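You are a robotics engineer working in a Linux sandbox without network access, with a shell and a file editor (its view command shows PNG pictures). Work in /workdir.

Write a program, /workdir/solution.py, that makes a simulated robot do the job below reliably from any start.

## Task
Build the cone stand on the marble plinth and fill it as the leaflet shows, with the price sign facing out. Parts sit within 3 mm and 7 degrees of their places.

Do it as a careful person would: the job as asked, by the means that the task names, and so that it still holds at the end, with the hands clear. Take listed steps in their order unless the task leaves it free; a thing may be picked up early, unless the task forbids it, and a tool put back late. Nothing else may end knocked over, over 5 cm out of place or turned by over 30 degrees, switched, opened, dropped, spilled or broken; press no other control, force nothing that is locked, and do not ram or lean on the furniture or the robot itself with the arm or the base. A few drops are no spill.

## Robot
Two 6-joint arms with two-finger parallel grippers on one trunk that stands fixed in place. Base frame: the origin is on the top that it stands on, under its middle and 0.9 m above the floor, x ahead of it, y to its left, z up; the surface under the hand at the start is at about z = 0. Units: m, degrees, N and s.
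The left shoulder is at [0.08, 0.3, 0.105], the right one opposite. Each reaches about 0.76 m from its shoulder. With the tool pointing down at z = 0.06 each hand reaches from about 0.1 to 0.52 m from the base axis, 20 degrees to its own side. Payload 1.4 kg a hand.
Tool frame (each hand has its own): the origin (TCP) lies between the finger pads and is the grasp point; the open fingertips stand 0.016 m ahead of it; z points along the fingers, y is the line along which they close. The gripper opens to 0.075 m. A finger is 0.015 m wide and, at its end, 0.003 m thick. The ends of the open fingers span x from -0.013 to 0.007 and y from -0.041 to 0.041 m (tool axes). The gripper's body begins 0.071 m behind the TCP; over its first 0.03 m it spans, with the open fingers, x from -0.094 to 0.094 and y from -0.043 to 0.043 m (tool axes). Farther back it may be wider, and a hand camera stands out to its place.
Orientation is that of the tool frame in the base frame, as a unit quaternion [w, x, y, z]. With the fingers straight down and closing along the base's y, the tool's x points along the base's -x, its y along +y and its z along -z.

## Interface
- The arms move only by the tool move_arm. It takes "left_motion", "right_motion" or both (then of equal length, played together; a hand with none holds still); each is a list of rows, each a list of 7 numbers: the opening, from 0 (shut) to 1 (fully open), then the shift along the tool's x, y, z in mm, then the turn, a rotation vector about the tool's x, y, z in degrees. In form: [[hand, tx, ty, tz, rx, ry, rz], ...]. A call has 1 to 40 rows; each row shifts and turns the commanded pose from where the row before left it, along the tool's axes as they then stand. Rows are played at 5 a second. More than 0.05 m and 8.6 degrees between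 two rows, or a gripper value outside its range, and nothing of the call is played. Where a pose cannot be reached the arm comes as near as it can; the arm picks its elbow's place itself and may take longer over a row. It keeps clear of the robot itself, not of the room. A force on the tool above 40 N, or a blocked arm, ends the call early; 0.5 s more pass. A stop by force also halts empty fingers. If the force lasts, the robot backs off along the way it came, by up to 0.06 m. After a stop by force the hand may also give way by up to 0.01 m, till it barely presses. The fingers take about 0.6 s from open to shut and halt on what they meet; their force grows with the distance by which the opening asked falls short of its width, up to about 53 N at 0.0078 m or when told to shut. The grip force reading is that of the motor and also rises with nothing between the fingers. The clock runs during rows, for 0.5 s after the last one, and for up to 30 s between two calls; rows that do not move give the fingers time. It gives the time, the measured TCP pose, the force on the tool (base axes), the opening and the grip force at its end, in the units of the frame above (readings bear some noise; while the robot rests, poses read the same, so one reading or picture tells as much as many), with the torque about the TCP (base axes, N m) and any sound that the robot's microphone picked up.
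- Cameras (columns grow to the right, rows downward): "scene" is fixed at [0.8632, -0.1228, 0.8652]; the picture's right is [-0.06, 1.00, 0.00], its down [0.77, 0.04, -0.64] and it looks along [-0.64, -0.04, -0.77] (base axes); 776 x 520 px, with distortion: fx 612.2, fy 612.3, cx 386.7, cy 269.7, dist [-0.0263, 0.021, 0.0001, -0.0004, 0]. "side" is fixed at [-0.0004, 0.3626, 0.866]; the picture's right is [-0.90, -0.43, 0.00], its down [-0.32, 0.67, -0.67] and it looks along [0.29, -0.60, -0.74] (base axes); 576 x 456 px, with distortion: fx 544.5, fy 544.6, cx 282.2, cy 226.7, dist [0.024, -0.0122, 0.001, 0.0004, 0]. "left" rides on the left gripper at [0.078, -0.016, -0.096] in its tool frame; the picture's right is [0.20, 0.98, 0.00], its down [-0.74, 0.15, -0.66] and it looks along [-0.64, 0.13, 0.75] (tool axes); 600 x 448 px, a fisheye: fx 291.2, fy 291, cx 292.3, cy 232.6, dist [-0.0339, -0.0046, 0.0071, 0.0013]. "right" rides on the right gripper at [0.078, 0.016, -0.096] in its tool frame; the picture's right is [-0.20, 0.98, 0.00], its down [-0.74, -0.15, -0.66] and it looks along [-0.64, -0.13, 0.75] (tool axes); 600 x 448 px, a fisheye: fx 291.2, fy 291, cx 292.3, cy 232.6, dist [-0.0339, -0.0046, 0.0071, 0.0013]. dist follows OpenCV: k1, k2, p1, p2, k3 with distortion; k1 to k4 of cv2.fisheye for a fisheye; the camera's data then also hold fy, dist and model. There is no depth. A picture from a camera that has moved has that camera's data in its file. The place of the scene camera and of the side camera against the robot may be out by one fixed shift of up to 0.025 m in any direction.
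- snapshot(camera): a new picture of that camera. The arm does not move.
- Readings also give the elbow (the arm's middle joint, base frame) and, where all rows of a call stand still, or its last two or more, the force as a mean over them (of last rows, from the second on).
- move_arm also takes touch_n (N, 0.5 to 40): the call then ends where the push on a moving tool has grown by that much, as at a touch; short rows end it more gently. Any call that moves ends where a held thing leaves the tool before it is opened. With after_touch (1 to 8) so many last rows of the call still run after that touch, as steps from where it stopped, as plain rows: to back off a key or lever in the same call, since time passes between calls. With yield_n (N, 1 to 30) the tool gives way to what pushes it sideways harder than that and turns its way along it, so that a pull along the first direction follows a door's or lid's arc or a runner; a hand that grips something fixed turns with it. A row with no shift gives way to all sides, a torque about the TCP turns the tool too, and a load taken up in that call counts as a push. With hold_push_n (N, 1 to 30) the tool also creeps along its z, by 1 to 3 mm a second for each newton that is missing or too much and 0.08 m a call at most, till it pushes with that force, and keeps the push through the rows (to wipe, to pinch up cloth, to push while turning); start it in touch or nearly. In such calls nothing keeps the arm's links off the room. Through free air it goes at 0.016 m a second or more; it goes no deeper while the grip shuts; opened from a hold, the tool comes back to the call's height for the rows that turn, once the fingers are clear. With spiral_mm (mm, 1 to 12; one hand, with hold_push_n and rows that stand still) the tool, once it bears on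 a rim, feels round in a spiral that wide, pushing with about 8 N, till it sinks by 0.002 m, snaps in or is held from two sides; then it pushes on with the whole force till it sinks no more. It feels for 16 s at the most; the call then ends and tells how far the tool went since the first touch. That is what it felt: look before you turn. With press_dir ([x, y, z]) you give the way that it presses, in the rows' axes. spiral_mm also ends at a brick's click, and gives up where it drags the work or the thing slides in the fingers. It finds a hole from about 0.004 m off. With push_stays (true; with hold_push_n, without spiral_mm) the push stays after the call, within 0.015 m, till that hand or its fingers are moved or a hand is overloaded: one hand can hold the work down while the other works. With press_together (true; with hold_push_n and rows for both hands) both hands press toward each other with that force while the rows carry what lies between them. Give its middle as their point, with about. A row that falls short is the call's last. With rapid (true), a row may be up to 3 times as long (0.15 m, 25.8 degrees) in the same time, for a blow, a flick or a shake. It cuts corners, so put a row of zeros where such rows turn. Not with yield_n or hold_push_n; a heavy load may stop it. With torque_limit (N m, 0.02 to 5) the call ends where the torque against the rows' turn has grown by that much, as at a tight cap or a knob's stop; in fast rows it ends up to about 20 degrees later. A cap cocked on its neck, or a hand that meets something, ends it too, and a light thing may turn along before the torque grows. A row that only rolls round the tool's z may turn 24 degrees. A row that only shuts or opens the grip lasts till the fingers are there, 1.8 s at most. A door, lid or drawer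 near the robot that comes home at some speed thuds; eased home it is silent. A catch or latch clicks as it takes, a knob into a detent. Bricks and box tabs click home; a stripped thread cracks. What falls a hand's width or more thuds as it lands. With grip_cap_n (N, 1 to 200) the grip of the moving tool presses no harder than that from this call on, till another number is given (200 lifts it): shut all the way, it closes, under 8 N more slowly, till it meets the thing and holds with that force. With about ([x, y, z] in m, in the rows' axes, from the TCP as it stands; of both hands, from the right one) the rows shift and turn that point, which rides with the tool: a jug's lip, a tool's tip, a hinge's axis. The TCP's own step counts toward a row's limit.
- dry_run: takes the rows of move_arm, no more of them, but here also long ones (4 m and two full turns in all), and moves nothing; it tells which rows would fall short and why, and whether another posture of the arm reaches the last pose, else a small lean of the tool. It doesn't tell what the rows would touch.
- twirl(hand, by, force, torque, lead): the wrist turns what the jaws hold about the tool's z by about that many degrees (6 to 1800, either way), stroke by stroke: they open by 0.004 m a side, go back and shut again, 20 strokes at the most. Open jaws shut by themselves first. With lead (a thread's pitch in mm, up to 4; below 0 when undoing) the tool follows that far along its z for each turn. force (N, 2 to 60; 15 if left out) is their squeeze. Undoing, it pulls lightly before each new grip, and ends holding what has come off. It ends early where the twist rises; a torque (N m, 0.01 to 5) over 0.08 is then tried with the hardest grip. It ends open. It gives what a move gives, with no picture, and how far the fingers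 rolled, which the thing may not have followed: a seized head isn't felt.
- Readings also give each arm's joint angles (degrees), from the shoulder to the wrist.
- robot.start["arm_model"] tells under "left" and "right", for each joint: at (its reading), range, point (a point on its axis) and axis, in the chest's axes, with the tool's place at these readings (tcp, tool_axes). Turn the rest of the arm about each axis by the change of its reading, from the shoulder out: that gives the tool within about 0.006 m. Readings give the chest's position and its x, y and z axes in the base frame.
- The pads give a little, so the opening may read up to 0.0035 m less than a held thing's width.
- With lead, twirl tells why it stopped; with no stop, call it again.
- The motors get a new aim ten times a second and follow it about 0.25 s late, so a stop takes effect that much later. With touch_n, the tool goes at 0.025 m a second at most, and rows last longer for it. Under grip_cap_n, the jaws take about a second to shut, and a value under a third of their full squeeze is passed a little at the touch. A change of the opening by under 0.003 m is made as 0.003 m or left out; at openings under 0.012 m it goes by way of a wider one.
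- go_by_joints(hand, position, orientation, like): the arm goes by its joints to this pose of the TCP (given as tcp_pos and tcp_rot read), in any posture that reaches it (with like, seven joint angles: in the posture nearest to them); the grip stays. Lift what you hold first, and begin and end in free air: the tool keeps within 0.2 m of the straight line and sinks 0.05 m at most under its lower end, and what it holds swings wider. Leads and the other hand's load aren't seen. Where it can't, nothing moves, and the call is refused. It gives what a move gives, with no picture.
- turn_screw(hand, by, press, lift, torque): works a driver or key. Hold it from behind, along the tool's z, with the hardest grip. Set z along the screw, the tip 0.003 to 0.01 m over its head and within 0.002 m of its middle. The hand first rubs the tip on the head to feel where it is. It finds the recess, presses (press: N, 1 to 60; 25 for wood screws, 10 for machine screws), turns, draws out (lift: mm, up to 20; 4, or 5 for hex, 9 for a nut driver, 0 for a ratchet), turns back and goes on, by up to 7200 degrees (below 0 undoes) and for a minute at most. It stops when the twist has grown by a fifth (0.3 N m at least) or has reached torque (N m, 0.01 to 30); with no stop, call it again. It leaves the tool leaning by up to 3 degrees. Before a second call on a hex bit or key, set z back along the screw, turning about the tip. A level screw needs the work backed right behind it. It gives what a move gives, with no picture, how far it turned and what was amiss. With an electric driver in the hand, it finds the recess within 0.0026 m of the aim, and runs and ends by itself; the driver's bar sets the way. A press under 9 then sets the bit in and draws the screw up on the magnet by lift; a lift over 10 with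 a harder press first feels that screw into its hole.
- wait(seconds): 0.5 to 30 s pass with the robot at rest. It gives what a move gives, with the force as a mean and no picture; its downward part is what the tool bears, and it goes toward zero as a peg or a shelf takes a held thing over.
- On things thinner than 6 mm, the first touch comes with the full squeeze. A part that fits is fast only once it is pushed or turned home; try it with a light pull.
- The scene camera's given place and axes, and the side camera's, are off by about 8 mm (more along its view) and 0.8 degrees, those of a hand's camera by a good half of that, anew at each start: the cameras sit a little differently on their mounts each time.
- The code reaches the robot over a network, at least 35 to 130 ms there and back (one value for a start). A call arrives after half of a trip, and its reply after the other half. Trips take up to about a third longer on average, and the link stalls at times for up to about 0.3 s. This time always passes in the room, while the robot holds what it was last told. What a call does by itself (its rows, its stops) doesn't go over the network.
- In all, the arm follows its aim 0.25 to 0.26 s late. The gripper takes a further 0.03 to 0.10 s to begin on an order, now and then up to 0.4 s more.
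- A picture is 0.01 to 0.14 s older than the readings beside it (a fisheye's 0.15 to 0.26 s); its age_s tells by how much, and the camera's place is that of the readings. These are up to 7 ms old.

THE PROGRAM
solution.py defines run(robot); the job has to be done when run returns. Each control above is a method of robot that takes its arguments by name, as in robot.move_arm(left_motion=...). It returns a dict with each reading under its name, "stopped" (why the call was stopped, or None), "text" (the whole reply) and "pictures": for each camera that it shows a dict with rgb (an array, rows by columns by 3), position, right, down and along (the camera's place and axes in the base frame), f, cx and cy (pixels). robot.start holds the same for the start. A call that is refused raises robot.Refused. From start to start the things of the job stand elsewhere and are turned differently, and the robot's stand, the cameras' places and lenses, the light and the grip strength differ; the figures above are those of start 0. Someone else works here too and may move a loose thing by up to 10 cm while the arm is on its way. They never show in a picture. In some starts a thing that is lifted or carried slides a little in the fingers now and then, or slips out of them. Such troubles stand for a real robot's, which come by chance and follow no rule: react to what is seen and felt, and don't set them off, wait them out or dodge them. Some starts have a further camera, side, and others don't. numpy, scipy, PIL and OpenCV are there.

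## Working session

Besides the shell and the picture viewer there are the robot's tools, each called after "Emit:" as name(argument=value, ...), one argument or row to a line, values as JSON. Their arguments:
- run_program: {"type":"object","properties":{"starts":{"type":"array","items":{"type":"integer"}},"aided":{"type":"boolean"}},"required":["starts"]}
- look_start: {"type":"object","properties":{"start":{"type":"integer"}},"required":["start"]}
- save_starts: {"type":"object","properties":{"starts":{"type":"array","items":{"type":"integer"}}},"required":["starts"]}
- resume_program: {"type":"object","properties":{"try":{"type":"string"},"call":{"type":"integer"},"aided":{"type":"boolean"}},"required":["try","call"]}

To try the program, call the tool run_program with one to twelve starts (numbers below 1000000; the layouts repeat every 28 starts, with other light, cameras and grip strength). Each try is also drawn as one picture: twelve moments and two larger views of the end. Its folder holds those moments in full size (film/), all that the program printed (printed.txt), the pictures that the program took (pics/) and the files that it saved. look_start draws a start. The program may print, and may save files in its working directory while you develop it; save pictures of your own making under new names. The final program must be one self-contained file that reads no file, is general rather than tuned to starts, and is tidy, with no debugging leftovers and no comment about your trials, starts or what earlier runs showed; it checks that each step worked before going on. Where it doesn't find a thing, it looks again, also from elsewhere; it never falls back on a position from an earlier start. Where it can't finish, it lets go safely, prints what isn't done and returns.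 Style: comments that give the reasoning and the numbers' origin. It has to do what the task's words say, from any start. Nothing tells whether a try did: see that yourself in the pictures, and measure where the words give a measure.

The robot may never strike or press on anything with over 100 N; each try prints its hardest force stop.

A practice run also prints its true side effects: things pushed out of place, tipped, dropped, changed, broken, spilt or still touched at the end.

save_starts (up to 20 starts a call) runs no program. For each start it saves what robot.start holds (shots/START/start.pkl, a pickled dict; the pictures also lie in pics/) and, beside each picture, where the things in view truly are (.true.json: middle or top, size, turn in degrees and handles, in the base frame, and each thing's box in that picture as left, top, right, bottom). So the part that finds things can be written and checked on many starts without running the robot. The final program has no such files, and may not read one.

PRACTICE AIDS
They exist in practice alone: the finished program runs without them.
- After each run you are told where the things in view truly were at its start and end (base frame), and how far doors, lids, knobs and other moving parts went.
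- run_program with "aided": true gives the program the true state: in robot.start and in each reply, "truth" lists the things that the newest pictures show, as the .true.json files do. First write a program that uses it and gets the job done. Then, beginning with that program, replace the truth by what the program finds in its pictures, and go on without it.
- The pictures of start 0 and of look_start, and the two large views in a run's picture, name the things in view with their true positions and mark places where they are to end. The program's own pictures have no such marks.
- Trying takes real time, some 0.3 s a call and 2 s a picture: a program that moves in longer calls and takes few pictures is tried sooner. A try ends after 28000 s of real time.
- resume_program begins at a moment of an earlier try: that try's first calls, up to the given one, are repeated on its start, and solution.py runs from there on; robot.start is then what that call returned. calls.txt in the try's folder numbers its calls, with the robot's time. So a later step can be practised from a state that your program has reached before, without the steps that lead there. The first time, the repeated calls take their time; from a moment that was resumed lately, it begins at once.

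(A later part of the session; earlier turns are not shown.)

Emit:
run_program(
  starts=[2242,2244,2246,2248,2250,2252,2256,2257,2261,2262,2265,2267],
)

```text
start 2242: the program ran to its end; ended at 1503 s after 544 calls; force stops 0; side effects: none; picture: runs/019_start2242/film.png
truly, at the start (base frame, m): marble plinth middle [0.27, 0.027, 0.011], turned -178.0 degrees; pink upright middle [0.207, -0.3, 0.054], turned -2.0 degrees; pink upright middle [0.297, -0.303, 0.054], turned -2.0 degrees; white holed shelf middle [0.292, -0.183, 0.028], turned -2.0 degrees; price sign middle [0.387, -0.307, 0.036], turned -92.0 degrees; red snack cone middle [0.567, 0.35, 0.067], turned -168.0 degrees; yellow snack cone middle [0.355, 0.488, 0.027], turned -146.0 degrees; green snack cone middle [0.374, 0.267, 0.027], turned -150.0 degrees; wooden cone board middle [0.401, 0.36, 0.03], turned -85.0 degrees; wooden parts board middle [0.289, -0.233, 0.012], turned -92.0 degrees; purple mug middle [0.587, -0.429, 0.046], turned 13.0 degrees; water bottle cap middle [0.374, 0.517, 0.007], turned -85.0 degrees; water bottle middle [0.671, 0.433, 0.106], turned -93.0 degrees; leaflet middle [0.534, -0.017, 0.133], turned -92.0 degrees; small black dish middle [0.755, -0.175, 0.015], turned -90.0 degrees; gas lighter middle [0.819, -0.369, 0.01], turned -3.0 degrees
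truly, at the end (base frame, m): marble plinth middle [0.27, 0.027, 0.011], turned -178.0 degrees; pink upright middle [0.386, 0.017, 0.052], turned 92.0 degrees; pink upright middle [0.156, 0.009, 0.052], turned 92.0 degrees; white holed shelf middle [0.27, 0.013, 0.082], turned 2.0 degrees; price sign middle [0.269, 0.067, 0.034], turned -178.0 degrees; red snack cone middle [0.338, 0.015, 0.075], turned 132.0 degrees; yellow snack cone middle [0.27, 0.013, 0.075], turned 51.0 degrees; green snack cone middle [0.201, 0.01, 0.075], turned 77.0 degrees; water bottle cap middle [0.374, 0.517, 0.007], turned -85.0 degrees; wooden cone board middle [0.401, 0.36, 0.03], turned -85.0 degrees
truly, parts that move: gas lighter trigger slides from 0 (shut) to 6 (open) mm: -0 at the start, -0 to -0 on the way, -0 at the end
#166 the shelf slipped out of the fingers
#307 the green cone slipped out of the fingers
#416 the right hand is held up: something is in its way
#544 The stand is built and filled.
#544 real 2924 s, cpu 158 s

start 2244: the program ran to its end; ended at 1426 s after 457 calls; force stops 0; side effects: none; picture: runs/019_start2244/film.png
truly, at the start (base frame, m): marble plinth middle [0.264, -0.202, 0.011], turned -56.0 degrees; pink upright middle [0.245, -0.615, 0.054], turned 7.0 degrees; pink upright middle [0.334, -0.605, 0.054], turned 7.0 degrees; white holed shelf middle [0.311, -0.487, 0.028], turned 7.0 degrees; price sign middle [0.423, -0.594, 0.036], turned -83.0 degrees; red snack cone middle [0.51, -0.017, 0.027], turned 111.0 degrees; yellow snack cone middle [0.402, 0.06, 0.027], turned 81.0 degrees; green snack cone middle [0.396, 0.231, 0.027], turned -88.0 degrees; water bottle cap middle [0.382, 0.263, 0.007],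 turned -90.0 degrees; leaflet middle [0.525, -0.285, 0.133], turned -83.0 degrees; wooden cone board middle [0.42, 0.101, 0.03], turned -89.0 degrees; wooden parts board middle [0.316, -0.537, 0.012], turned -83.0 degrees; water bottle middle [0.678, 0.154, 0.106], turned -98.0 degrees; zested lime middle [0.73, -0.41, 0.027], turned -159.0 degrees; small black dish middle [0.755, -0.425, 0.015], turned -90.0 degrees; empty flavouring bottle middle [0.776, -0.402, 0.029], turned -90.0 degrees
truly, at the end (base frame, m): marble plinth middle [0.264, -0.202, 0.011], turned -56.0 degrees; pink upright middle [0.34, -0.29, 0.052], turned 34.0 degrees; pink upright middle [0.212, -0.099, 0.052], turned 34.0 degrees; white holed shelf middle [0.276, -0.195, 0.082], turned -56.0 degrees; price sign middle [0.231, -0.225, 0.034], turned -56.0 degrees; red snack cone middle [0.237, -0.139, 0.075], turned 33.0 degrees; yellow snack cone middle [0.275, -0.195, 0.075], turned -56.0 degrees; green snack cone middle [0.314, -0.252, 0.075], turned -136.0 degrees; wooden parts board middle [0.316, -0.537, 0.012], turned -83.0 degrees
#457 The stand is built and filled.
#457 real 2706 s, cpu 162 s

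start 2246: the program ran to its end; ended at 1112 s after 380 calls; force stops 0; side effects: none; picture: runs/019_start2246/film.png
truly, at the start (base frame, m): marble plinth middle [0.269, -0.114, 0.011], turned 169.0 degrees; pink upright middle [0.205, -0.54, 0.054], turned -3.0 degrees; pink upright middle [0.295, -0.545, 0.054], turned -3.0 degrees; white holed shelf middle [0.292, -0.425, 0.028], turned -3.0 degrees; price sign middle [0.384, -0.55, 0.036], turned -93.0 degrees; red snack cone middle [0.354, 0.048, 0.027], turned 64.0 degrees; yellow snack cone middle [0.468, 0.297, 0.023], turned -23.0 degrees; green snack cone middle [0.421, 0.274, 0.027], turned -33.0 degrees; water bottle cap middle [0.382, 0.312, 0.007], turned -90.0 degrees; leaflet middle [0.537, -0.263, 0.133], turned -93.0 degrees; wooden cone board middle [0.412, 0.142, 0.03], turned -94.0 degrees; wooden parts board middle [0.288, -0.475, 0.012], turned -93.0 degrees; water bottle middle [0.678, 0.204, 0.106], turned -98.0 degrees; zested lime middle [0.73, -0.36, 0.027], turned -159.0 degrees; purple mug middle [0.588, -0.612, 0.046], turned -25.0 degrees; small black dish middle [0.755, -0.375, 0.015], turned -90.0 degrees
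truly, at the end (base frame, m): marble plinth middle [0.269, -0.114, 0.011], turned 169.0 degrees; pink upright middle [0.154, -0.106, 0.052], turned 79.0 degrees; pink upright middle [0.379, -0.15, 0.052], turned 79.0 degrees; white holed shelf middle [0.266, -0.128, 0.082], turned -11.0 degrees; price sign middle [0.277, -0.075, 0.034], turned 169.0 degrees; red snack cone middle [0.332, -0.14, 0.075], turned 158.0 degrees; yellow snack cone middle [0.266, -0.129, 0.075], turned 154.0 degrees; green snack cone middle [0.2, -0.116, 0.075], turned -26.0 degrees; wooden parts board middle [0.288, -0.475, 0.012], turned -93.0 degrees
#380 The stand is built and filled.
#380 real 2139 s, cpu 112 s

start 2248: the program ran to its end; ended at 1182 s after 391 calls; force stops 0; side effects: none; picture: runs/019_start2248/film.png
truly, at the start (base frame, m): marble plinth middle [0.253, 0.062, 0.011], turned -163.0 degrees; pink upright middle [0.233, -0.315, 0.054], turned 0.0 degrees; pink upright middle [0.323, -0.315, 0.054], turned 0.0 degrees; white holed shelf middle [0.313, -0.195, 0.028], turned 0.0 degrees; price sign middle [0.413, -0.315, 0.036], turned -90.0 degrees; red snack cone middle [0.361, 0.276, 0.027], turned -45.0 degrees; yellow snack cone middle [0.568, 0.371, 0.067], turned -151.0 degrees; green snack cone middle [0.571, 0.306, 0.023], turned -104.0 degrees; wooden cone board middle [0.403, 0.355, 0.03], turned -90.0 degrees; wooden parts board middle [0.313, -0.245, 0.012], turned -90.0 degrees; water bottle cap middle [0.382, 0.512, 0.007], turned -90.0 degrees; water bottle middle [0.678, 0.404, 0.106], turned -98.0 degrees; leaflet middle [0.549, -0.02, 0.133], turned -90.0 degrees; purple mug middle [0.705, -0.39, 0.046],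 turned 13.0 degrees; zested lime middle [0.73, -0.16, 0.027], turned -159.0 degrees; small black dish middle [0.755, -0.175, 0.015], turned -90.0 degrees
truly, at the end (base frame, m): marble plinth middle [0.253, 0.062, 0.011], turned -163.0 degrees; pink upright middle [0.366, 0.083, 0.052], turned 108.0 degrees; pink upright middle [0.147, 0.014, 0.052], turned 108.0 degrees; white holed shelf middle [0.256, 0.049, 0.082], turned 18.0 degrees; price sign middle [0.24, 0.1, 0.034], turned -163.0 degrees; red snack cone middle [0.32, 0.068, 0.075], turned 17.0 degrees; yellow snack cone middle [0.256, 0.049, 0.075], turned 95.0 degrees; green snack cone middle [0.192, 0.027, 0.075], turned -148.0 degrees; water bottle cap middle [0.382, 0.512, 0.007], turned -90.0 degrees; wooden cone board middle [0.403, 0.355, 0.03], turned -90.0 degrees
#391 The stand is built and filled.
#391 real 2333 s, cpu 163 s

start 2250: the program ran to its end; ended at 1504 s after 484 calls; force stops 0; side effects: none; picture: runs/019_start2250/film.png
truly, at the start (base frame, m): marble plinth middle [0.248, -0.112, 0.011], turned -151.0 degrees; pink upright middle [0.217, -0.57, 0.054], turned -1.0 degrees; pink upright middle [0.307, -0.571, 0.054], turned -1.0 degrees; white holed shelf middle [0.299, -0.451, 0.028], turned -1.0 degrees; price sign middle [0.397, -0.572, 0.036], turned -91.0 degrees; red snack cone middle [0.549, 0.199, 0.067], turned 158.0 degrees; yellow snack cone middle [0.357, 0.095, 0.027], turned 97.0 degrees; green snack cone middle [0.423, 0.006, 0.024], turned -44.0 degrees; water bottle cap middle [0.382, 0.312, 0.007], turned -90.0 degrees; leaflet middle [0.536, -0.278, 0.133], turned -90.0 degrees; wooden cone board middle [0.403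, 0.155, 0.03], turned -90.0 degrees; wooden parts board middle [0.298, -0.501, 0.012], turned -90.0 degrees; water bottle middle [0.678, 0.204, 0.106], turned -98.0 degrees; zested lime middle [0.73, -0.36, 0.027], turned -159.0 degrees; small black dish middle [0.755, -0.375, 0.015], turned -90.0 degrees; empty flavouring bottle middle [0.776, -0.352, 0.029], turned -90.0 degrees
truly, at the end (base frame, m): marble plinth middle [0.248, -0.112, 0.011], turned -151.0 degrees; pink upright middle [0.355, -0.069, 0.052], turned 119.0 degrees; pink upright middle [0.154, -0.181, 0.052], turned 119.0 degrees; white holed shelf middle [0.255, -0.125, 0.082], turned 29.0 degrees; price sign middle [0.229, -0.077, 0.034], turned -151.0 degrees; red snack cone middle [0.313, -0.091, 0.075], turned 119.0 degrees; yellow snack cone middle [0.254, -0.124, 0.075], turned 14.0 degrees; green snack cone middle [0.196, -0.159, 0.075], turned 13.0 degrees; wooden parts board middle [0.298, -0.501, 0.012], turned -90.0 degrees; water bottle cap middle [0.382, 0.312, 0.007], turned -90.0 degrees
truly, parts that move: gas lighter trigger slides from 0 (shut) to 6 (open) mm: -0 at the start, -0 to -0 on the way, -0 at the end
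#484 The stand is built and filled.
#484 real 2641 s, cpu 134 s

start 2252: the program ran to its end; ended at 1178 s after 428 calls; force stops 0; side effects: none; picture: runs/019_start2252/film.png
truly, at the start (base frame, m): marble plinth middle [0.241, -0.059, 0.011], turned -21.0 degrees; pink upright middle [0.211, -0.439, 0.054], turned -4.0 degrees; pink upright middle [0.301, -0.446, 0.054], turned -4.0 degrees; white holed shelf middle [0.3, -0.325, 0.028], turned -4.0 degrees; price sign middle [0.391, -0.452, 0.036], turned -94.0 degrees; red snack cone middle [0.56, 0.349, 0.027], turned -126.0 degrees; yellow snack cone middle [0.369, 0.162, 0.027], turned -159.0 degrees; green snack cone middle [0.464, 0.174, 0.027], turned 70.0 degrees; wooden cone board middle [0.445, 0.244, 0.03], turned -94.0 degrees; water bottle cap middle [0.382, 0.412, 0.007], turned -90.0 degrees; wooden parts board middle [0.296, -0.375, 0.012], turned -94.0 degrees; water bottle middle [0.678, 0.304, 0.106], turned -98.0 degrees
truly, at the end (base frame, m): marble plinth middle [0.241, -0.059, 0.011], turned -21.0 degrees; pink upright middle [0.354, -0.088, 0.052], turned 69.0 degrees; pink upright middle [0.139, -0.005, 0.052], turned 69.0 degrees; white holed shelf middle [0.246, -0.046, 0.082], turned 159.0 degrees; price sign middle [0.226, -0.097, 0.034], turned -21.0 degrees; red snack cone middle [0.183, -0.022, 0.075], turned 24.0 degrees; yellow snack cone middle [0.246, -0.047, 0.075], turned 38.0 degrees; green snack cone middle [0.309, -0.07, 0.075], turned 115.0 degrees; wooden parts board middle [0.296, -0.375, 0.012], turned -94.0 degrees; water bottle cap middle [0.382, 0.412, 0.007], turned -90.0 degrees
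#428 The stand is built and filled.
#428 real 2193 s, cpu 147 s

start 2256: the program ran to its end; ended at 1085 s after 392 calls; force stops 0; side effects: none; picture: runs/019_start2256/film.png
truly, at the start (base frame, m): marble plinth middle [0.263, 0.01, 0.011], turned 0.0 degrees; pink upright middle [0.205, -0.304, 0.054], turned -4.0 degrees; pink upright middle [0.295, -0.31, 0.054], turned -4.0 degrees; white holed shelf middle [0.293, -0.19, 0.028], turned -4.0 degrees; price sign middle [0.385, -0.316, 0.036], turned -94.0 degrees; red snack cone middle [0.592, 0.249, 0.022], turned -64.0 degrees; yellow snack cone middle [0.435, 0.278, 0.027], turned 85.0 degrees; green snack cone middle [0.336, 0.256, 0.027], turned 172.0 degrees; wooden cone board middle [0.404, 0.35, 0.03], turned -89.0 degrees; wooden parts board middle [0.289, -0.24, 0.012], turned -94.0 degrees; water bottle cap middle [0.382, 0.512, 0.007], turned -90.0 degrees; purple mug middle [0.617, -0.424, 0.046], turned 13.0 degrees; leaflet middle [0.54, -0.031, 0.133], turned -94.0 degrees; water bottle middle [0.678, 0.404, 0.106], turned -98.0 degrees; small black dish middle [0.755, -0.175, 0.015], turned -90.0 degrees; empty flavouring bottle middle [0.776, -0.152, 0.029], turned -90.0 degrees
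truly, at the end (base frame, m): marble plinth middle [0.263, 0.01, 0.011], turned 0.0 degrees; pink upright middle [0.378, 0.024, 0.052], turned 90.0 degrees; pink upright middle [0.147, 0.024, 0.052], turned 90.0 degrees; white holed shelf middle [0.263, 0.024, 0.082], turned 0.0 degrees; price sign middle [0.263, -0.03, 0.034], turned -1.0 degrees; red snack cone middle [0.196, 0.023, 0.075], turned -119.0 degrees; yellow snack cone middle [0.264, 0.025, 0.075], turned -75.0 degrees; green snack cone middle [0.331, 0.023, 0.075], turned -68.0 degrees; water bottle cap middle [0.382, 0.512, 0.007], turned -90.0 degrees; wooden cone board middle [0.404, 0.35, 0.03], turned -89.0 degrees
#392 The stand is built and filled.
#392 real 2005 s, cpu 108 s

start 2257: the program ran to its end; ended at 1123 s after 383 calls; force stops 0; side effects: none; picture: runs/019_start2257/film.png
truly, at the start (base frame, m): marble plinth middle [0.317, -0.141, 0.011], turned -78.0 degrees; pink upright middle [0.195, -0.505, 0.054], turned -3.0 degrees; pink upright middle [0.285, -0.51, 0.054], turned -3.0 degrees; white holed shelf middle [0.281, -0.39, 0.028], turned -3.0 degrees; price sign middle [0.375, -0.515, 0.036], turned -93.0 degrees; red snack cone middle [0.338, 0.051, 0.027], turned -124.0 degrees; yellow snack cone middle [0.428, 0.255, 0.027], turned 107.0 degrees; green snack cone middle [0.559, 0.222, 0.067], turned 150.0 degrees; water bottle cap middle [0.382, 0.312, 0.007], turned -90.0 degrees; leaflet middle [0.526, -0.227, 0.133], turned -93.0 degrees; wooden cone board middle [0.403, 0.155, 0.03], turned -90.0 degrees; wooden parts board middle [0.278, -0.44, 0.012], turned -93.0 degrees; water bottle middle [0.678, 0.204, 0.106], turned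 -98.0 degrees; small black dish middle [0.755, -0.375, 0.015], turned -90.0 degrees; empty flavouring bottle middle [0.776, -0.352, 0.029], turned -90.0 degrees; purple mug middle [0.65, -0.618, 0.046], turned 32.0 degrees
truly, at the end (base frame, m): marble plinth middle [0.317, -0.141, 0.011], turned -78.0 degrees; pink upright middle [0.355, -0.251, 0.052], turned 12.0 degrees; pink upright middle [0.306, -0.026, 0.052], turned 12.0 degrees; white holed shelf middle [0.33, -0.138, 0.082], turned 102.0 degrees; price sign middle [0.278, -0.149, 0.034], turned -78.0 degrees; red snack cone middle [0.316, -0.072, 0.075], turned 28.0 degrees; yellow snack cone middle [0.33, -0.138, 0.075], turned -18.0 degrees; green snack cone middle [0.345, -0.203, 0.075], turned 151.0 degrees; wooden parts board middle [0.278, -0.44, 0.012], turned -93.0 degrees
#383 The stand is built and filled.
#383 real 2203 s, cpu 108 s

start 2261: the program ran to its end; ended at 1214 s after 449 calls; force stops 0; side effects: none; picture: runs/019_start2261/film.png
truly, at the start (base frame, m): marble plinth middle [0.338, 0.16, 0.011], turned -104.0 degrees; pink upright middle [0.226, -0.212, 0.054], turned -1.0 degrees; pink upright middle [0.316, -0.213, 0.054], turned -1.0 degrees; white holed shelf middle [0.309, -0.093, 0.028], turned -1.0 degrees; price sign middle [0.406, -0.215, 0.036], turned -91.0 degrees; red snack cone middle [0.549, 0.376, 0.026], turned -127.0 degrees; yellow snack cone middle [0.304, 0.389, 0.027], turned -71.0 degrees; green snack cone middle [0.546, 0.518, 0.027], turned -140.0 degrees; wooden parts board middle [0.308, -0.143, 0.012], turned -91.0 degrees; wooden cone board middle [0.403, 0.455, 0.03], turned -90.0 degrees; leaflet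 middle [0.549, 0.077, 0.133], turned -91.0 degrees; purple mug middle [0.657, -0.291, 0.046], turned -33.0 degrees; water bottle cap middle [0.382, 0.612, 0.007], turned -90.0 degrees; water bottle middle [0.678, 0.504, 0.106], turned -98.0 degrees; zested lime middle [0.73, -0.06, 0.027], turned -159.0 degrees; small black dish middle [0.755, -0.075, 0.015], turned -90.0 degrees
truly, at the end (base frame, m): marble plinth middle [0.338, 0.16, 0.011], turned -104.0 degrees; pink upright middle [0.379, 0.268, 0.052], turned 166.0 degrees; pink upright middle [0.323, 0.045, 0.052], turned -14.0 degrees; white holed shelf middle [0.351, 0.156, 0.082], turned -104.0 degrees; price sign middle [0.299, 0.169, 0.034], turned -104.0 degrees; red snack cone middle [0.369, 0.223, 0.075], turned 121.0 degrees; yellow snack cone middle [0.351, 0.156, 0.075], turned 106.0 degrees; green snack cone middle [0.334, 0.092, 0.075], turned 119.0 degrees; water bottle cap middle [0.382, 0.612, 0.007], turned -90.0 degrees; wooden cone board middle [0.403, 0.455, 0.03], turned -90.0 degrees
#449 The stand is built and filled.
#449 real 2295 s, cpu 111 s

start 2262: the program ran to its end; ended at 1264 s after 434 calls; force stops 0; side effects: none; picture: runs/019_start2262/film.png
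truly, at the start (base frame, m): marble plinth middle [0.203, -0.048, 0.011], turned 127.0 degrees; pink upright middle [0.254, -0.457, 0.054], turned 5.0 degrees; pink upright middle [0.344, -0.449, 0.054], turned 5.0 degrees; white holed shelf middle [0.324, -0.33, 0.028], turned 5.0 degrees; price sign middle [0.433, -0.442, 0.036], turned -85.0 degrees; red snack cone middle [0.486, 0.389, 0.026], turned 152.0 degrees; yellow snack cone middle [0.396, 0.364, 0.027], turned 79.0 degrees; green snack cone middle [0.464, 0.193, 0.027], turned -6.0 degrees; wooden cone board middle [0.441, 0.253, 0.03], turned -89.0 degrees; water bottle cap middle [0.382, 0.412, 0.007], turned -90.0 degrees; wooden parts board middle [0.328, -0.38, 0.012], turned -85.0 degrees; leaflet middle [0.545, -0.137, 0.133], turned -85.0 degrees; water bottle middle [0.678, 0.304, 0.106], turned -98.0 degrees; dark trimmings board middle [0.468, 0.255, -0.178], turned -90.0 degrees; purple mug middle [0.69, -0.423, 0.046], turned 11.0 degrees; small black dish middle [0.755, -0.275, 0.015], turned -90.0 degrees
truly, at the end (base frame, m): marble plinth middle [0.203, -0.048, 0.011], turned 127.0 degrees; pink upright middle [0.261, -0.148, 0.052], turned 37.0 degrees; pink upright middle [0.123, 0.036, 0.052], turned -143.0 degrees; white holed shelf middle [0.193, -0.056, 0.082], turned 127.0 degrees; price sign middle [0.235, -0.024, 0.034], turned 127.0 degrees; red snack cone middle [0.232, -0.11, 0.075], turned 82.0 degrees; yellow snack cone middle [0.193, -0.055, 0.075], turned -38.0 degrees; green snack cone middle [0.152, -0.002, 0.075], turned 25.0 degrees; wooden parts board middle [0.328, -0.38, 0.012], turned -85.0 degrees; water bottle cap middle [0.382, 0.412, 0.007], turned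 -90.0 degrees
truly, parts that move: gas lighter trigger slides from 0 (shut) to 6 (open) mm: -0 at the start, -0 to -0 on the way, -0 at the end
#434 The stand is built and filled.
#434 real 2302 s, cpu 140 s

start 2265: the program ran to its end; ended at 1110 s after 390 calls; force stops 0; side effects: none; picture: runs/019_start2265/film.png
truly, at the start (base frame, m): marble plinth middle [0.268, -0.144, 0.011], turned -143.0 degrees; pink upright middle [0.234, -0.556, 0.054], turned 0.0 degrees; pink upright middle [0.324, -0.556, 0.054], turned 0.0 degrees; white holed shelf middle [0.314, -0.436, 0.028], turned 0.0 degrees; price sign middle [0.414, -0.556, 0.036], turned -90.0 degrees; red snack cone middle [0.568, 0.118, 0.067], turned -61.0 degrees; yellow snack cone middle [0.438, 0.125, 0.027], turned 94.0 degrees; green snack cone middle [0.287, 0.076, 0.027], turned -6.0 degrees; water bottle cap middle [0.382, 0.312, 0.007], turned -90.0 degrees; wooden cone board middle [0.403, 0.155, 0.03], turned -90.0 degrees; wooden parts board middle [0.314, -0.486, 0.012], turned -90.0 degrees; water bottle middle [0.678, 0.204, 0.106], turned -98.0 degrees
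truly, at the end (base frame, m): marble plinth middle [0.268, -0.144, 0.011], turned -143.0 degrees; pink upright middle [0.186, -0.225, 0.052], turned -53.0 degrees; pink upright middle [0.368, -0.085, 0.052], turned 127.0 degrees; white holed shelf middle [0.277, -0.155, 0.082], turned 37.0 degrees; price sign middle [0.244, -0.112, 0.034], turned -143.0 degrees; red snack cone middle [0.331, -0.114, 0.075], turned -179.0 degrees; yellow snack cone middle [0.277, -0.155, 0.075], turned 23.0 degrees; green snack cone middle [0.222, -0.196, 0.075], turned 37.0 degrees; wooden parts board middle [0.314, -0.486, 0.012], turned -90.0 degrees
truly, parts that move: gas lighter trigger slides from 0 (shut) to 6 (open) mm: -0 at the start, -0 to -0 on the way, -0 at the end
#390 The stand is built and filled.
#390 real 2140 s, cpu 137 s

start 2267: the program ran to its end; ended at 1211 s after 411 calls; force stops 0; side effects: none; picture: runs/019_start2267/film.png
truly, at the start (base frame, m): marble plinth middle [0.28, -0.171, 0.011], turned 178.0 degrees; pink upright middle [0.224, -0.515, 0.054], turned -1.0 degrees; pink upright middle [0.314, -0.516, 0.054], turned -1.0 degrees; white holed shelf middle [0.307, -0.396, 0.028], turned -1.0 degrees; price sign middle [0.404, -0.518, 0.036], turned -91.0 degrees; red snack cone middle [0.526, 0.085, 0.027], turned -26.0 degrees; yellow snack cone middle [0.374, 0.092, 0.027], turned 162.0 degrees; green snack cone middle [0.272, 0.145, 0.077], turned 162.0 degrees; water bottle cap middle [0.382, 0.312, 0.007], turned -90.0 degrees; wooden cone board middle [0.403, 0.155, 0.03], turned -90.0 degrees; leaflet middle [0.546, -0.225, 0.133], turned -91.0 degrees; wooden parts board middle [0.306, -0.446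, 0.012], turned -91.0 degrees; water bottle middle [0.678, 0.204, 0.106], turned -98.0 degrees; purple mug middle [0.679, -0.529, 0.046], turned -1.0 degrees; small black dish middle [0.755, -0.375, 0.015], turned -90.0 degrees; empty flavouring bottle middle [0.776, -0.352, 0.029], turned -90.0 degrees
truly, at the end (base frame, m): marble plinth middle [0.28, -0.171, 0.011], turned 178.0 degrees; pink upright middle [0.165, -0.181, 0.052], turned 88.0 degrees; pink upright middle [0.395, -0.188, 0.052], turned 88.0 degrees; white holed shelf middle [0.281, -0.184, 0.082], turned -2.0 degrees; price sign middle [0.282, -0.131, 0.034], turned 179.0 degrees; red snack cone middle [0.349, -0.186, 0.075], turned -33.0 degrees; yellow snack cone middle [0.28, -0.184, 0.075], turned -46.0 degrees; green snack cone middle [0.211, -0.183, 0.075], turned 63.0 degrees; wooden parts board middle [0.306, -0.446, 0.012], turned -91.0 degrees; water bottle cap middle [0.382, 0.312, 0.007], turned -90.0 degrees
truly, parts that move: gas lighter trigger slides from 0 (shut) to 6 (open) mm: -0 at the start, -0 to -0 on the way, -0 at the end
#220 the left arm cannot reach where it should go
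#411 The stand is built and filled.
#411 real 2418 s, cpu 142 s
```

```bash
cd /workdir && cp -r src src_v9 && python chk.py <<'EOF'
2242 marble plinth middle [0.27, 0.027, 0.011], turned -178.0 degrees; pink upright middle [0.386, 0.017, 0.052], turned 92.0 degrees; pink upright middle [0.156, 0.009, 0.052], turned 92.0 degrees; white holed shelf middle [0.27, 0.013, 0.082], turned 2.0 degrees; price sign middle [0.269, 0.067, 0.034], turned -178.0 degrees; red snack cone middle [0.338, 0.015, 0.075], turned 132.0 degrees; yellow snack cone middle [0.27, 0.013, 0.075], turned 51.0 degrees; green snack cone middle [0.201, 0.01, 0.075], turned 77.0 degrees
2244 marble plinth middle [0.264, -0.202, 0.011], turned -56.0 degrees; pink upright middle [0.34, -0.29, 0.052], turned 34.0 degrees; pink upright middle [0.212, -0.099, 0.052], turned 34.0 degrees; white holed shelf middle [0.276, -0.195, 0.082], turned -56.0 degrees; price sign middle [0.231, -0.225, 0.034], turned -56.0 degrees; red snack cone middle [0.237, -0.139, 0.075], turned 33.0 degrees; yellow snack cone middle [0.275, -0.195, 0.075], turned -56.0 degrees; green snack cone middle [0.314, -0.252, 0.075], turned -136.0 degrees
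2246 marble plinth middle [0.269, -0.114, 0.011], turned 169.0 degrees; pink upright middle [0.154, -0.106, 0.052], turned 79.0 degrees; pink upright middle [0.379, -0.15, 0.052], turned 79.0 degrees; white holed shelf middle [0.266, -0.128, 0.082], turned -11.0 degrees; price sign middle [0.277, -0.075, 0.034], turned 169.0 degrees; red snack cone middle [0.332, -0.14, 0.075], turned 158.0 degrees; yellow snack cone middle [0.266, -0.129, 0.075], turned 154.0 degrees; green snack cone middle [0.2, -0.116, 0.075], turned -26.0 degrees
2248 marble plinth middle [0.253, 0.062, 0.011], turned -163.0 degrees; pink upright middle [0.366, 0.083, 0.052], turned 108.0 degrees; pink upright middle [0.147, 0.014, 0.052], turned 108.0 degrees; white holed shelf middle [0.256, 0.049, 0.082], turned 18.0 degrees; price sign middle [0.24, 0.1, 0.034], turned -163.0 degrees; red snack cone middle [0.32, 0.068, 0.075], turned 17.0 degrees; yellow snack cone middle [0.256, 0.049, 0.075], turned 95.0 degrees; green snack cone middle [0.192, 0.027, 0.075], turned -148.0 degrees
2250 marble plinth middle [0.248, -0.112, 0.011], turned -151.0 degrees; pink upright middle [0.355, -0.069, 0.052], turned 119.0 degrees; pink upright middle [0.154, -0.181, 0.052], turned 119.0 degrees; white holed shelf middle [0.255, -0.125, 0.082], turned 29.0 degrees; price sign middle [0.229, -0.077, 0.034], turned -151.0 degrees; red snack cone middle [0.313, -0.091, 0.075], turned 119.0 degrees; yellow snack cone middle [0.254, -0.124, 0.075], turned 14.0 degrees; green snack cone middle [0.196, -0.159, 0.075], turned 13.0 degrees
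2252 marble plinth middle [0.241, -0.059, 0.011], turned -21.0 degrees; pink upright middle [0.354, -0.088, 0.052], turned 69.0 degrees; pink upright middle [0.139, -0.005, 0.052], turned 69.0 degrees; white holed shelf middle [0.246, -0.046, 0.082], turned 159.0 degrees; price sign middle [0.226, -0.097, 0.034], turned -21.0 degrees; red snack cone middle [0.183, -0.022, 0.075], turned 24.0 degrees; yellow snack cone middle [0.246, -0.047, 0.075], turned 38.0 degrees; green snack cone middle [0.309, -0.07, 0.075], turned 115.0 degrees
2256 marble plinth middle [0.263, 0.01, 0.011], turned 0.0 degrees; pink upright middle [0.378, 0.024, 0.052], turned 90.0 degrees; pink upright middle [0.147, 0.024, 0.052], turned 90.0 degrees; white holed shelf middle [0.263, 0.024, 0.082], turned 0.0 degrees; price sign middle [0.263, -0.03, 0.034], turned -1.0 degrees; red snack cone middle [0.196, 0.023, 0.075], turned -119.0 degrees; yellow snack cone middle [0.264, 0.025, 0.075], turned -75.0 degrees; green snack cone middle [0.331, 0.023, 0.075], turned -68.0 degrees
2257 marble plinth middle [0.317, -0.141, 0.011], turned -78.0 degrees; pink upright middle [0.355, -0.251, 0.052], turned 12.0 degrees; pink upright middle [0.306, -0.026, 0.052], turned 12.0 degrees; white holed shelf middle [0.33, -0.138, 0.082], turned 102.0 degrees; price sign middle [0.278, -0.149, 0.034], turned -78.0 degrees; red snack cone middle [0.316, -0.072, 0.075], turned 28.0 degrees; yellow snack cone middle [0.33, -0.138, 0.075], turned -18.0 degrees; green snack cone middle [0.345, -0.203, 0.075], turned 151.0 degrees
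2261 marble plinth middle [0.338, 0.16, 0.011], turned -104.0 degrees; pink upright middle [0.379, 0.268, 0.052], turned 166.0 degrees; pink upright middle [0.323, 0.045, 0.052], turned -14.0 degrees; white holed shelf middle [0.351, 0.156, 0.082], turned -104.0 degrees; price sign middle [0.299, 0.169, 0.034], turned -104.0 degrees; red snack cone middle [0.369, 0.223, 0.075], turned 121.0 degrees; yellow snack cone middle [0.351, 0.156, 0.075], turned 106.0 degrees; green snack cone middle [0.334, 0.092, 0.075], turned 119.0 degrees
2262 marble plinth middle [0.203, -0.048, 0.011], turned 127.0 degrees; pink upright middle [0.261, -0.148, 0.052], turned 37.0 degrees; pink upright middle [0.123, 0.036, 0.052], turned -143.0 degrees; white holed shelf middle [0.193, -0.056, 0.082], turned 127.0 degrees; price sign middle [0.235, -0.024, 0.034], turned 127.0 degrees; red snack cone middle [0.232, -0.11, 0.075], turned 82.0 degrees; yellow snack cone middle [0.193, -0.055, 0.075], turned -38.0 degrees; green snack cone middle [0.152, -0.002, 0.075], turned 25.0 degrees
2265 marble plinth middle [0.268, -0.144, 0.011], turned -143.0 degrees; pink upright middle [0.186, -0.225, 0.052], turned -53.0 degrees; pink upright middle [0.368, -0.085, 0.052], turned 127.0 degrees; white holed shelf middle [0.277, -0.155, 0.082], turned 37.0 degrees; price sign middle [0.244, -0.112, 0.034], turned -143.0 degrees; red snack cone middle [0.331, -0.114, 0.075], turned -179.0 degrees; yellow snack cone middle [0.277, -0.155, 0.075], turned 23.0 degrees; green snack cone middle [0.222, -0.196, 0.075], turned 37.0 degrees
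2267 marble plinth middle [0.28, -0.171, 0.011], turned 178.0 degrees; pink upright middle [0.165, -0.181, 0.052], turned 88.0 degrees; pink upright middle [0.395, -0.188, 0.052], turned 88.0 degrees; white holed shelf middle [0.281, -0.184, 0.082], turned -2.0 degrees; price sign middle [0.282, -0.131, 0.034], turned 179.0 degrees; red snack cone middle [0.349, -0.186, 0.075], turned -33.0 degrees; yellow snack cone middle [0.28, -0.184, 0.075], turned -46.0 degrees; green snack cone middle [0.211, -0.183, 0.075], turned 63.0 degrees
EOF
ls runs/019_start2242; awk -F'[# ]' '$2>=396 && $2<=440' runs/019_start2242/notes.txt | cut -c1-230; echo; awk -F'[# ]' '$2>=210 && $2<=232' runs/019_start2267/notes.txt | cut -c1-230
```

```text
2242 7 max 1.7 mm 0 deg | pink 0.6 pink 0.5 white 0.5 price 0.4 red 0.6 yello 0.5 green 1.7
2244 7 max 1.4 mm 0 deg | pink 0.5 pink 0.6 white 0.9 price 0.7 red 1.4 yello 1.0 green 1.4
2246 7 max 1.3 mm 0 deg | pink 0.6 pink 0.6 white 0.4 price 0.6 red 1.3 yello 1.3 green 1.2
2248 7 max 2.3 mm 1 deg | pink 0.9 pink 0.6 white 1.3 price 1.0 red 2.3 yello 1.3 green 1.3
2250 7 max 1.6 mm 0 deg | pink 1.1 pink 0.8 white 0.8 price 0.6 red 1.2 yello 0.9 green 1.6
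2252 7 max 1.1 mm 0 deg | pink 1.0 pink 0.6 white 0.1 price 0.9 red 0.7 yello 1.1 green 0.6
2256 7 max 1.4 mm 1 deg | pink 0.2 pink 1.0 white 0.0 price 0.2 red 1.4 yello 1.4 green 1.0
2257 7 max 1.5 mm 0 deg | pink 0.7 pink 0.4 white 0.7 price 0.6 red 0.5 yello 0.7 green 1.5
2261 7 max 1.6 mm 0 deg | pink 1.0 pink 0.3 white 0.8 price 0.9 red 0.9 yello 0.8 green 1.6
2262 7 max 1.8 mm 0 deg | pink 0.6 pink 0.4 white 1.3 price 0.2 red 1.0 yello 1.8 green 0.9
2265 7 max 0.9 mm 0 deg | pink 0.9 pink 0.4 white 0.5 price 0.4 red 0.5 yello 0.5 green 0.6
2267 7 max 1.7 mm 1 deg | pink 0.9 pink 0.5 white 1.7 price 0.9 red 1.7 yello 1.1 green 0.6
calls.txt
film
film.png
log.pkl
notes.txt
pics
printed.txt
solution.py
#396 1153s look r pabo+44/46(0) prsi+43/60(7) | slid [ 0.5  0.2 -0.1  0.1 -0.3 -0.1] sd [0.6 0.9 0.7 0.4 0.5 0.5]
#401 1161s   inserted to 0.2
#402 1161s look r pabo+41/43(0) prsi+37/47(4) | slid [ 1.   0.2 -0.2  0.2 -0.7 -0.2] sd [0.8 1.1 1.  0.7 0.5 0.5]
#405 1165s look r prsi+56/70(5)
#407 1171s look r pl+83/85(1) prsi+60/74(33)>61/74(86)
#407 1171s plan price sign 1.4 right direct 0s
#407 1171s PICK price sign right at [ 374.2 -313.8   39.8] grasp [ 0.  0. 20.] y [1. 0. 0.] z [ 0.  0. -1.] w 57.0 tool z [ 0.  0. -1.] lift 28
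#410 1180s look r prsi+36/66(10)
#412 1181s look r prsi+46/68(10)
#416 !! the right hand is held up: something is in its way
#418 1197s look r pl+62/67(1) prsi+71/110(28)>84/117(206)
#418 1197s plan price sign 1.8 right direct 0s
#418 1197s PICK price sign right at [ 378.2 -314.    37.9] grasp [ 0.  0. 20.] y [1. 0. 0.] z [ 0.  0. -1.] w 57.0 tool z [ 0.1 -0.1 -1. ] lift 28
#421 1207s look r prsi+35/73(43)>47/72(66)
#423 1209s look r prsi+52/68(5)
#427 1214s look r prsi+58/81(1)
#430 1218s look r prsi+36/59(11) local [-1.6 -0.5 18.4] | slid [ 0.  0.  0.  0. -0.  0.] sd [0.8 1.1 0.9 0.6 0.9 0.8]
#430 1218s   held gap 57.2 grip 52
#430 1218s plan price sign 8.4 right via 1s
#430 1218s PLACE price sign stopover [ 285.6 -303.7   36.1] release 0
#432 1226s look r pabo+55/55(1) prsi+34/58(1) | slid [-0.4  0.   0.4 -0.1  0.5  0.1] sd [1.  0.8 1.1 0.7 0.8 0.7]
#433 1226s look r pabo+54/54(0) prsi+36/57(0) | slid [-0.5  0.   0.5 -0.1  0.6  0.1] sd [1.  0.8 1.  0.5 0.8 0.7]
#439 1233s look r pabo+56/62(1) prsi+36/57(0) | slid [-0.6  0.   0.7 -0.1  0.6  0.1] sd [1.  0.8 1.  0.5 0.8 0.7]

#213 650s look l pl+45/45(1) yeco+86/91(1)
#216 656s look l pl+45/48(0) yeco+83/84(1) local [22.4  0.4 28.4] | slid [-0.  0.  0.  0. -0.  0.] sd [0.7 0.6 0.6 0.3 0.5 2. ]
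#216 656s   held gap 52.2 grip 11
#216 656s plan yellow cone 0.1 left direct 1s
#216 656s PLACE yellow cone goal [ 278.2 -184.    73.2] release 1.5
#219 670s look l pl+22/29(2) yeco+79/84(20) | slid [-0.  -0.2 -0.3  0.7  2.7 -0.8] sd [0.7 0.5 0.6 0.3 0.5 2.1] at [-4.3 -1.6 85.7  1.7  0.4  0.7]
#220 !! the left arm cannot reach where it should go
#220 672s plan yellow cone 0.1 left direct 1s
#220 672s PLACE yellow cone goal [ 278.2 -184.    73.2] release 1.5
#222 680s look l pl+29/29(1) yeco+82/85(3) | slid [ 0.2 -0.3 -0.3  1.   3.4 -1.1] sd [0.7 0.5 0.6 0.3 0.5 2.1] at [-0.7 -2.3 80.7 -1.5  0.1 -0.6]
#225 683s look l pl+28/29(1) yeco+84/85(0) | slid [ 0.2 -0.4 -0.4  1.1  3.4 -1.1] sd [0.5 0.4 0.5 0.2 0.4 2.1] at [-0.4 -0.1 90.7  0.1  0.2  0.1]
#228 688s look l pl+38/42(1) yeco+64/67(0) | slid [ 0.2 -0.4 -0.3  1.1  3.5 -1.1] sd [0.5 0.3 0.4 0.2 0.3 2.1] at [ 0.3 -0.  33.1 -0.1  0.   0. ]
#230 690s look l pl+42/44(0) yeco+56/61(0) | slid [ 0.2 -0.4 -0.3  1.1  3.5 -1.1] sd [0.4 0.3 0.4 0.2 0.3 2.1] at [ 0.6 -0.5 25.7 -0.   0.1  0. ]
```

```bash
cd /workdir && grep "PICK\|PLACE\|!!\|plan \|sits" runs/019_start2242/notes.txt | cut -c1-170 | awk -F'[# ]' '$2>=150'; for d in runs/019_*; do echo $d $(grep -c "PLACE.*stopover" $d/notes.txt) stopovers, $(grep -c "PLACE price sign stopover" $d/notes.txt) sign; done
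```

```text
#150 529s sits second upright True [ 0.2  0.3 -0.2  0.4 -0.  -0.1]
#154 556s plan shelf 0.0 right direct 0s
#154 556s PICK shelf right at [ 282.  -180.4   28.5] grasp [-0.8  0.   2.9] y [0. 1. 0.] z [ 0.3  0.  -1. ] w 57.0 tool z [ 0.3 -0.  -1. ] lift 28
#166 !! the shelf slipped out of the fingers
#176 639s plan shelf 0.0 right direct 1s
#176 639s PICK shelf right at [ 278.8 -184.4   28.9] grasp [-0.8  0.   2.9] y [0. 1. 0.] z [ 0.3  0.  -1. ] w 57.0 tool z [ 0.3 -0.  -1. ] lift 28
#186 659s plan shelf 0.0 right direct 0s
#186 659s PLACE shelf goal [263.6  14.   82.2] release 0
#209 722s sits shelf True [ 0.8  0.6  0.2  0.1  0.1 -0.1]
#212 734s plan yellow cone 0.1 left direct 2s
#212 734s PICK yellow cone left at [354.1 487.3  28.1] grasp [ 2.6  0.  35.5] y [-0. -1. -0.] z [-0.9  0.  -0.5] w 55.0 tool z [ 0.5 -0.3 -0.8] lift 28
#226 762s plan yellow cone 0.1 left direct 1s
#226 762s PLACE yellow cone goal [264.   14.   73.2] release 1.5
#248 817s sits yellow cone True [ 0.7  0.  -0.7 -0.7 -0.4 -0. ]
#251 830s plan red cone 0.1 left direct 2s
#251 830s PICK red cone left at [564.6 348.6  64.9] grasp [ 1.5  0.  36.6] y [-0. -1. -0.] z [-0.5  0.  -0.9] w 55.0 tool z [ 0.4  0.3 -0.9] lift 28
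#267 859s plan red cone 0.0 left direct 1s
#267 859s PLACE red cone goal [332.   16.   73.3] release 1.5
#289 909s sits red cone True [ 0.6 -0.1 -0.9 -0.9 -0.6 -0. ]
#292 922s plan green cone 0.1 left direct 2s
#292 922s PICK green cone left at [369.7 265.9  27.2] grasp [ 2.9  0.  34.8] y [-0. -1. -0.] z [-1.   0.  -0.3] w 55.0 tool z [-0.  -0.1 -1. ] lift 28
#305 944s plan green cone 0.2 left direct 1s
#305 944s PLACE green cone goal [196.3  12.9  73.2] release 1.5
#307 !! the green cone slipped out of the fingers
#314 981s plan green cone 0.1 left direct 2s
#314 981s PICK green cone left at [368.7 230.9  27.1] grasp [ 2.9  0.  34.8] y [-0. -1. -0.] z [-1.   0.  -0.3] w 55.0 tool z [-0.  -0.1 -1. ] lift 28
#327 1004s plan green cone 0.2 left direct 1s
#327 1004s PLACE green cone goal [196.1  12.7  73.2] release 1.5
#347 1049s sits green cone True [ 1.5 -0.4 -0.7 -1.3 -0.2  0. ]
#351 1070s plan price sign 4.5 right via 1s
#351 1070s PICK price sign right at [ 376.  -308.1   36.2] grasp [ 0.  0. 18.] y [0. 1. 0.] z [ 0.  0. -1.] w 6.0 tool z [ 0.  0. -1.] lift 28
#362 1092s plan price sign 4.5 right via 1s
#362 1092s PLACE price sign stopover [ 375.7 -308.4   36.1] release 0
#380 1126s plan price sign 1.4 right direct 0s
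#380 1126s PICK price sign right at [ 375.8 -308.1   36.7] grasp [ 0.  0. 20.] y [1. 0. 0.] z [ 0.  0. -1.] w 57.0 tool z [ 0. -0. -1.] lift 28
#391 1148s plan price sign 6.4 right via 1s
#391 1148s PLACE price sign stopover [ 375.5 -308.3   36.1] release 0
#407 1171s plan price sign 1.4 right direct 0s
#407 1171s PICK price sign right at [ 374.2 -313.8   39.8] grasp [ 0.  0. 20.] y [1. 0. 0.] z [ 0.  0. -1.] w 57.0 tool z [ 0.  0. -1.] lift 28
#416 !! the right hand is held up: something is in its way
#418 1197s plan price sign 1.8 right direct 0s
#418 1197s PICK price sign right at [ 378.2 -314.    37.9] grasp [ 0.  0. 20.] y [1. 0. 0.] z [ 0.  0. -1.] w 57.0 tool z [ 0.1 -0.1 -1. ] lift 28
#430 1218s plan price sign 8.4 right via 1s
#430 1218s PLACE price sign stopover [ 285.6 -303.7   36.1] release 0
#475 1324s plan price sign 1.4 right direct 0s
#475 1324s PICK price sign right at [ 287.2 -302.    36.6] grasp [ 0.  0. 20.] y [1. 0. 0.] z [ 0.  0. -1.] w 57.0 tool z [ 0.  0. -1.] lift 28
#485 1343s plan price sign 5.1 right direct 0s
#485 1343s PLACE price sign goal [263.   68.   34.5] release 0
#535 1459s sits price sign True [-0.8  0.4 -1.  -0.3 -0.2 -1. ]
runs/019_start2242 3 stopovers, 3 sign
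runs/019_start2244 2 stopovers, 0 sign
runs/019_start2246 1 stopovers, 1 sign
runs/019_start2248 1 stopovers, 0 sign
runs/019_start2250 2 stopovers, 1 sign
runs/019_start2252 2 stopovers, 1 sign
runs/019_start2256 1 stopovers, 0 sign
runs/019_start2257 1 stopovers, 0 sign
runs/019_start2261 2 stopovers, 1 sign
runs/019_start2262 2 stopovers, 1 sign
runs/019_start2265 1 stopovers, 0 sign
runs/019_start2267 1 stopovers, 1 sign
```

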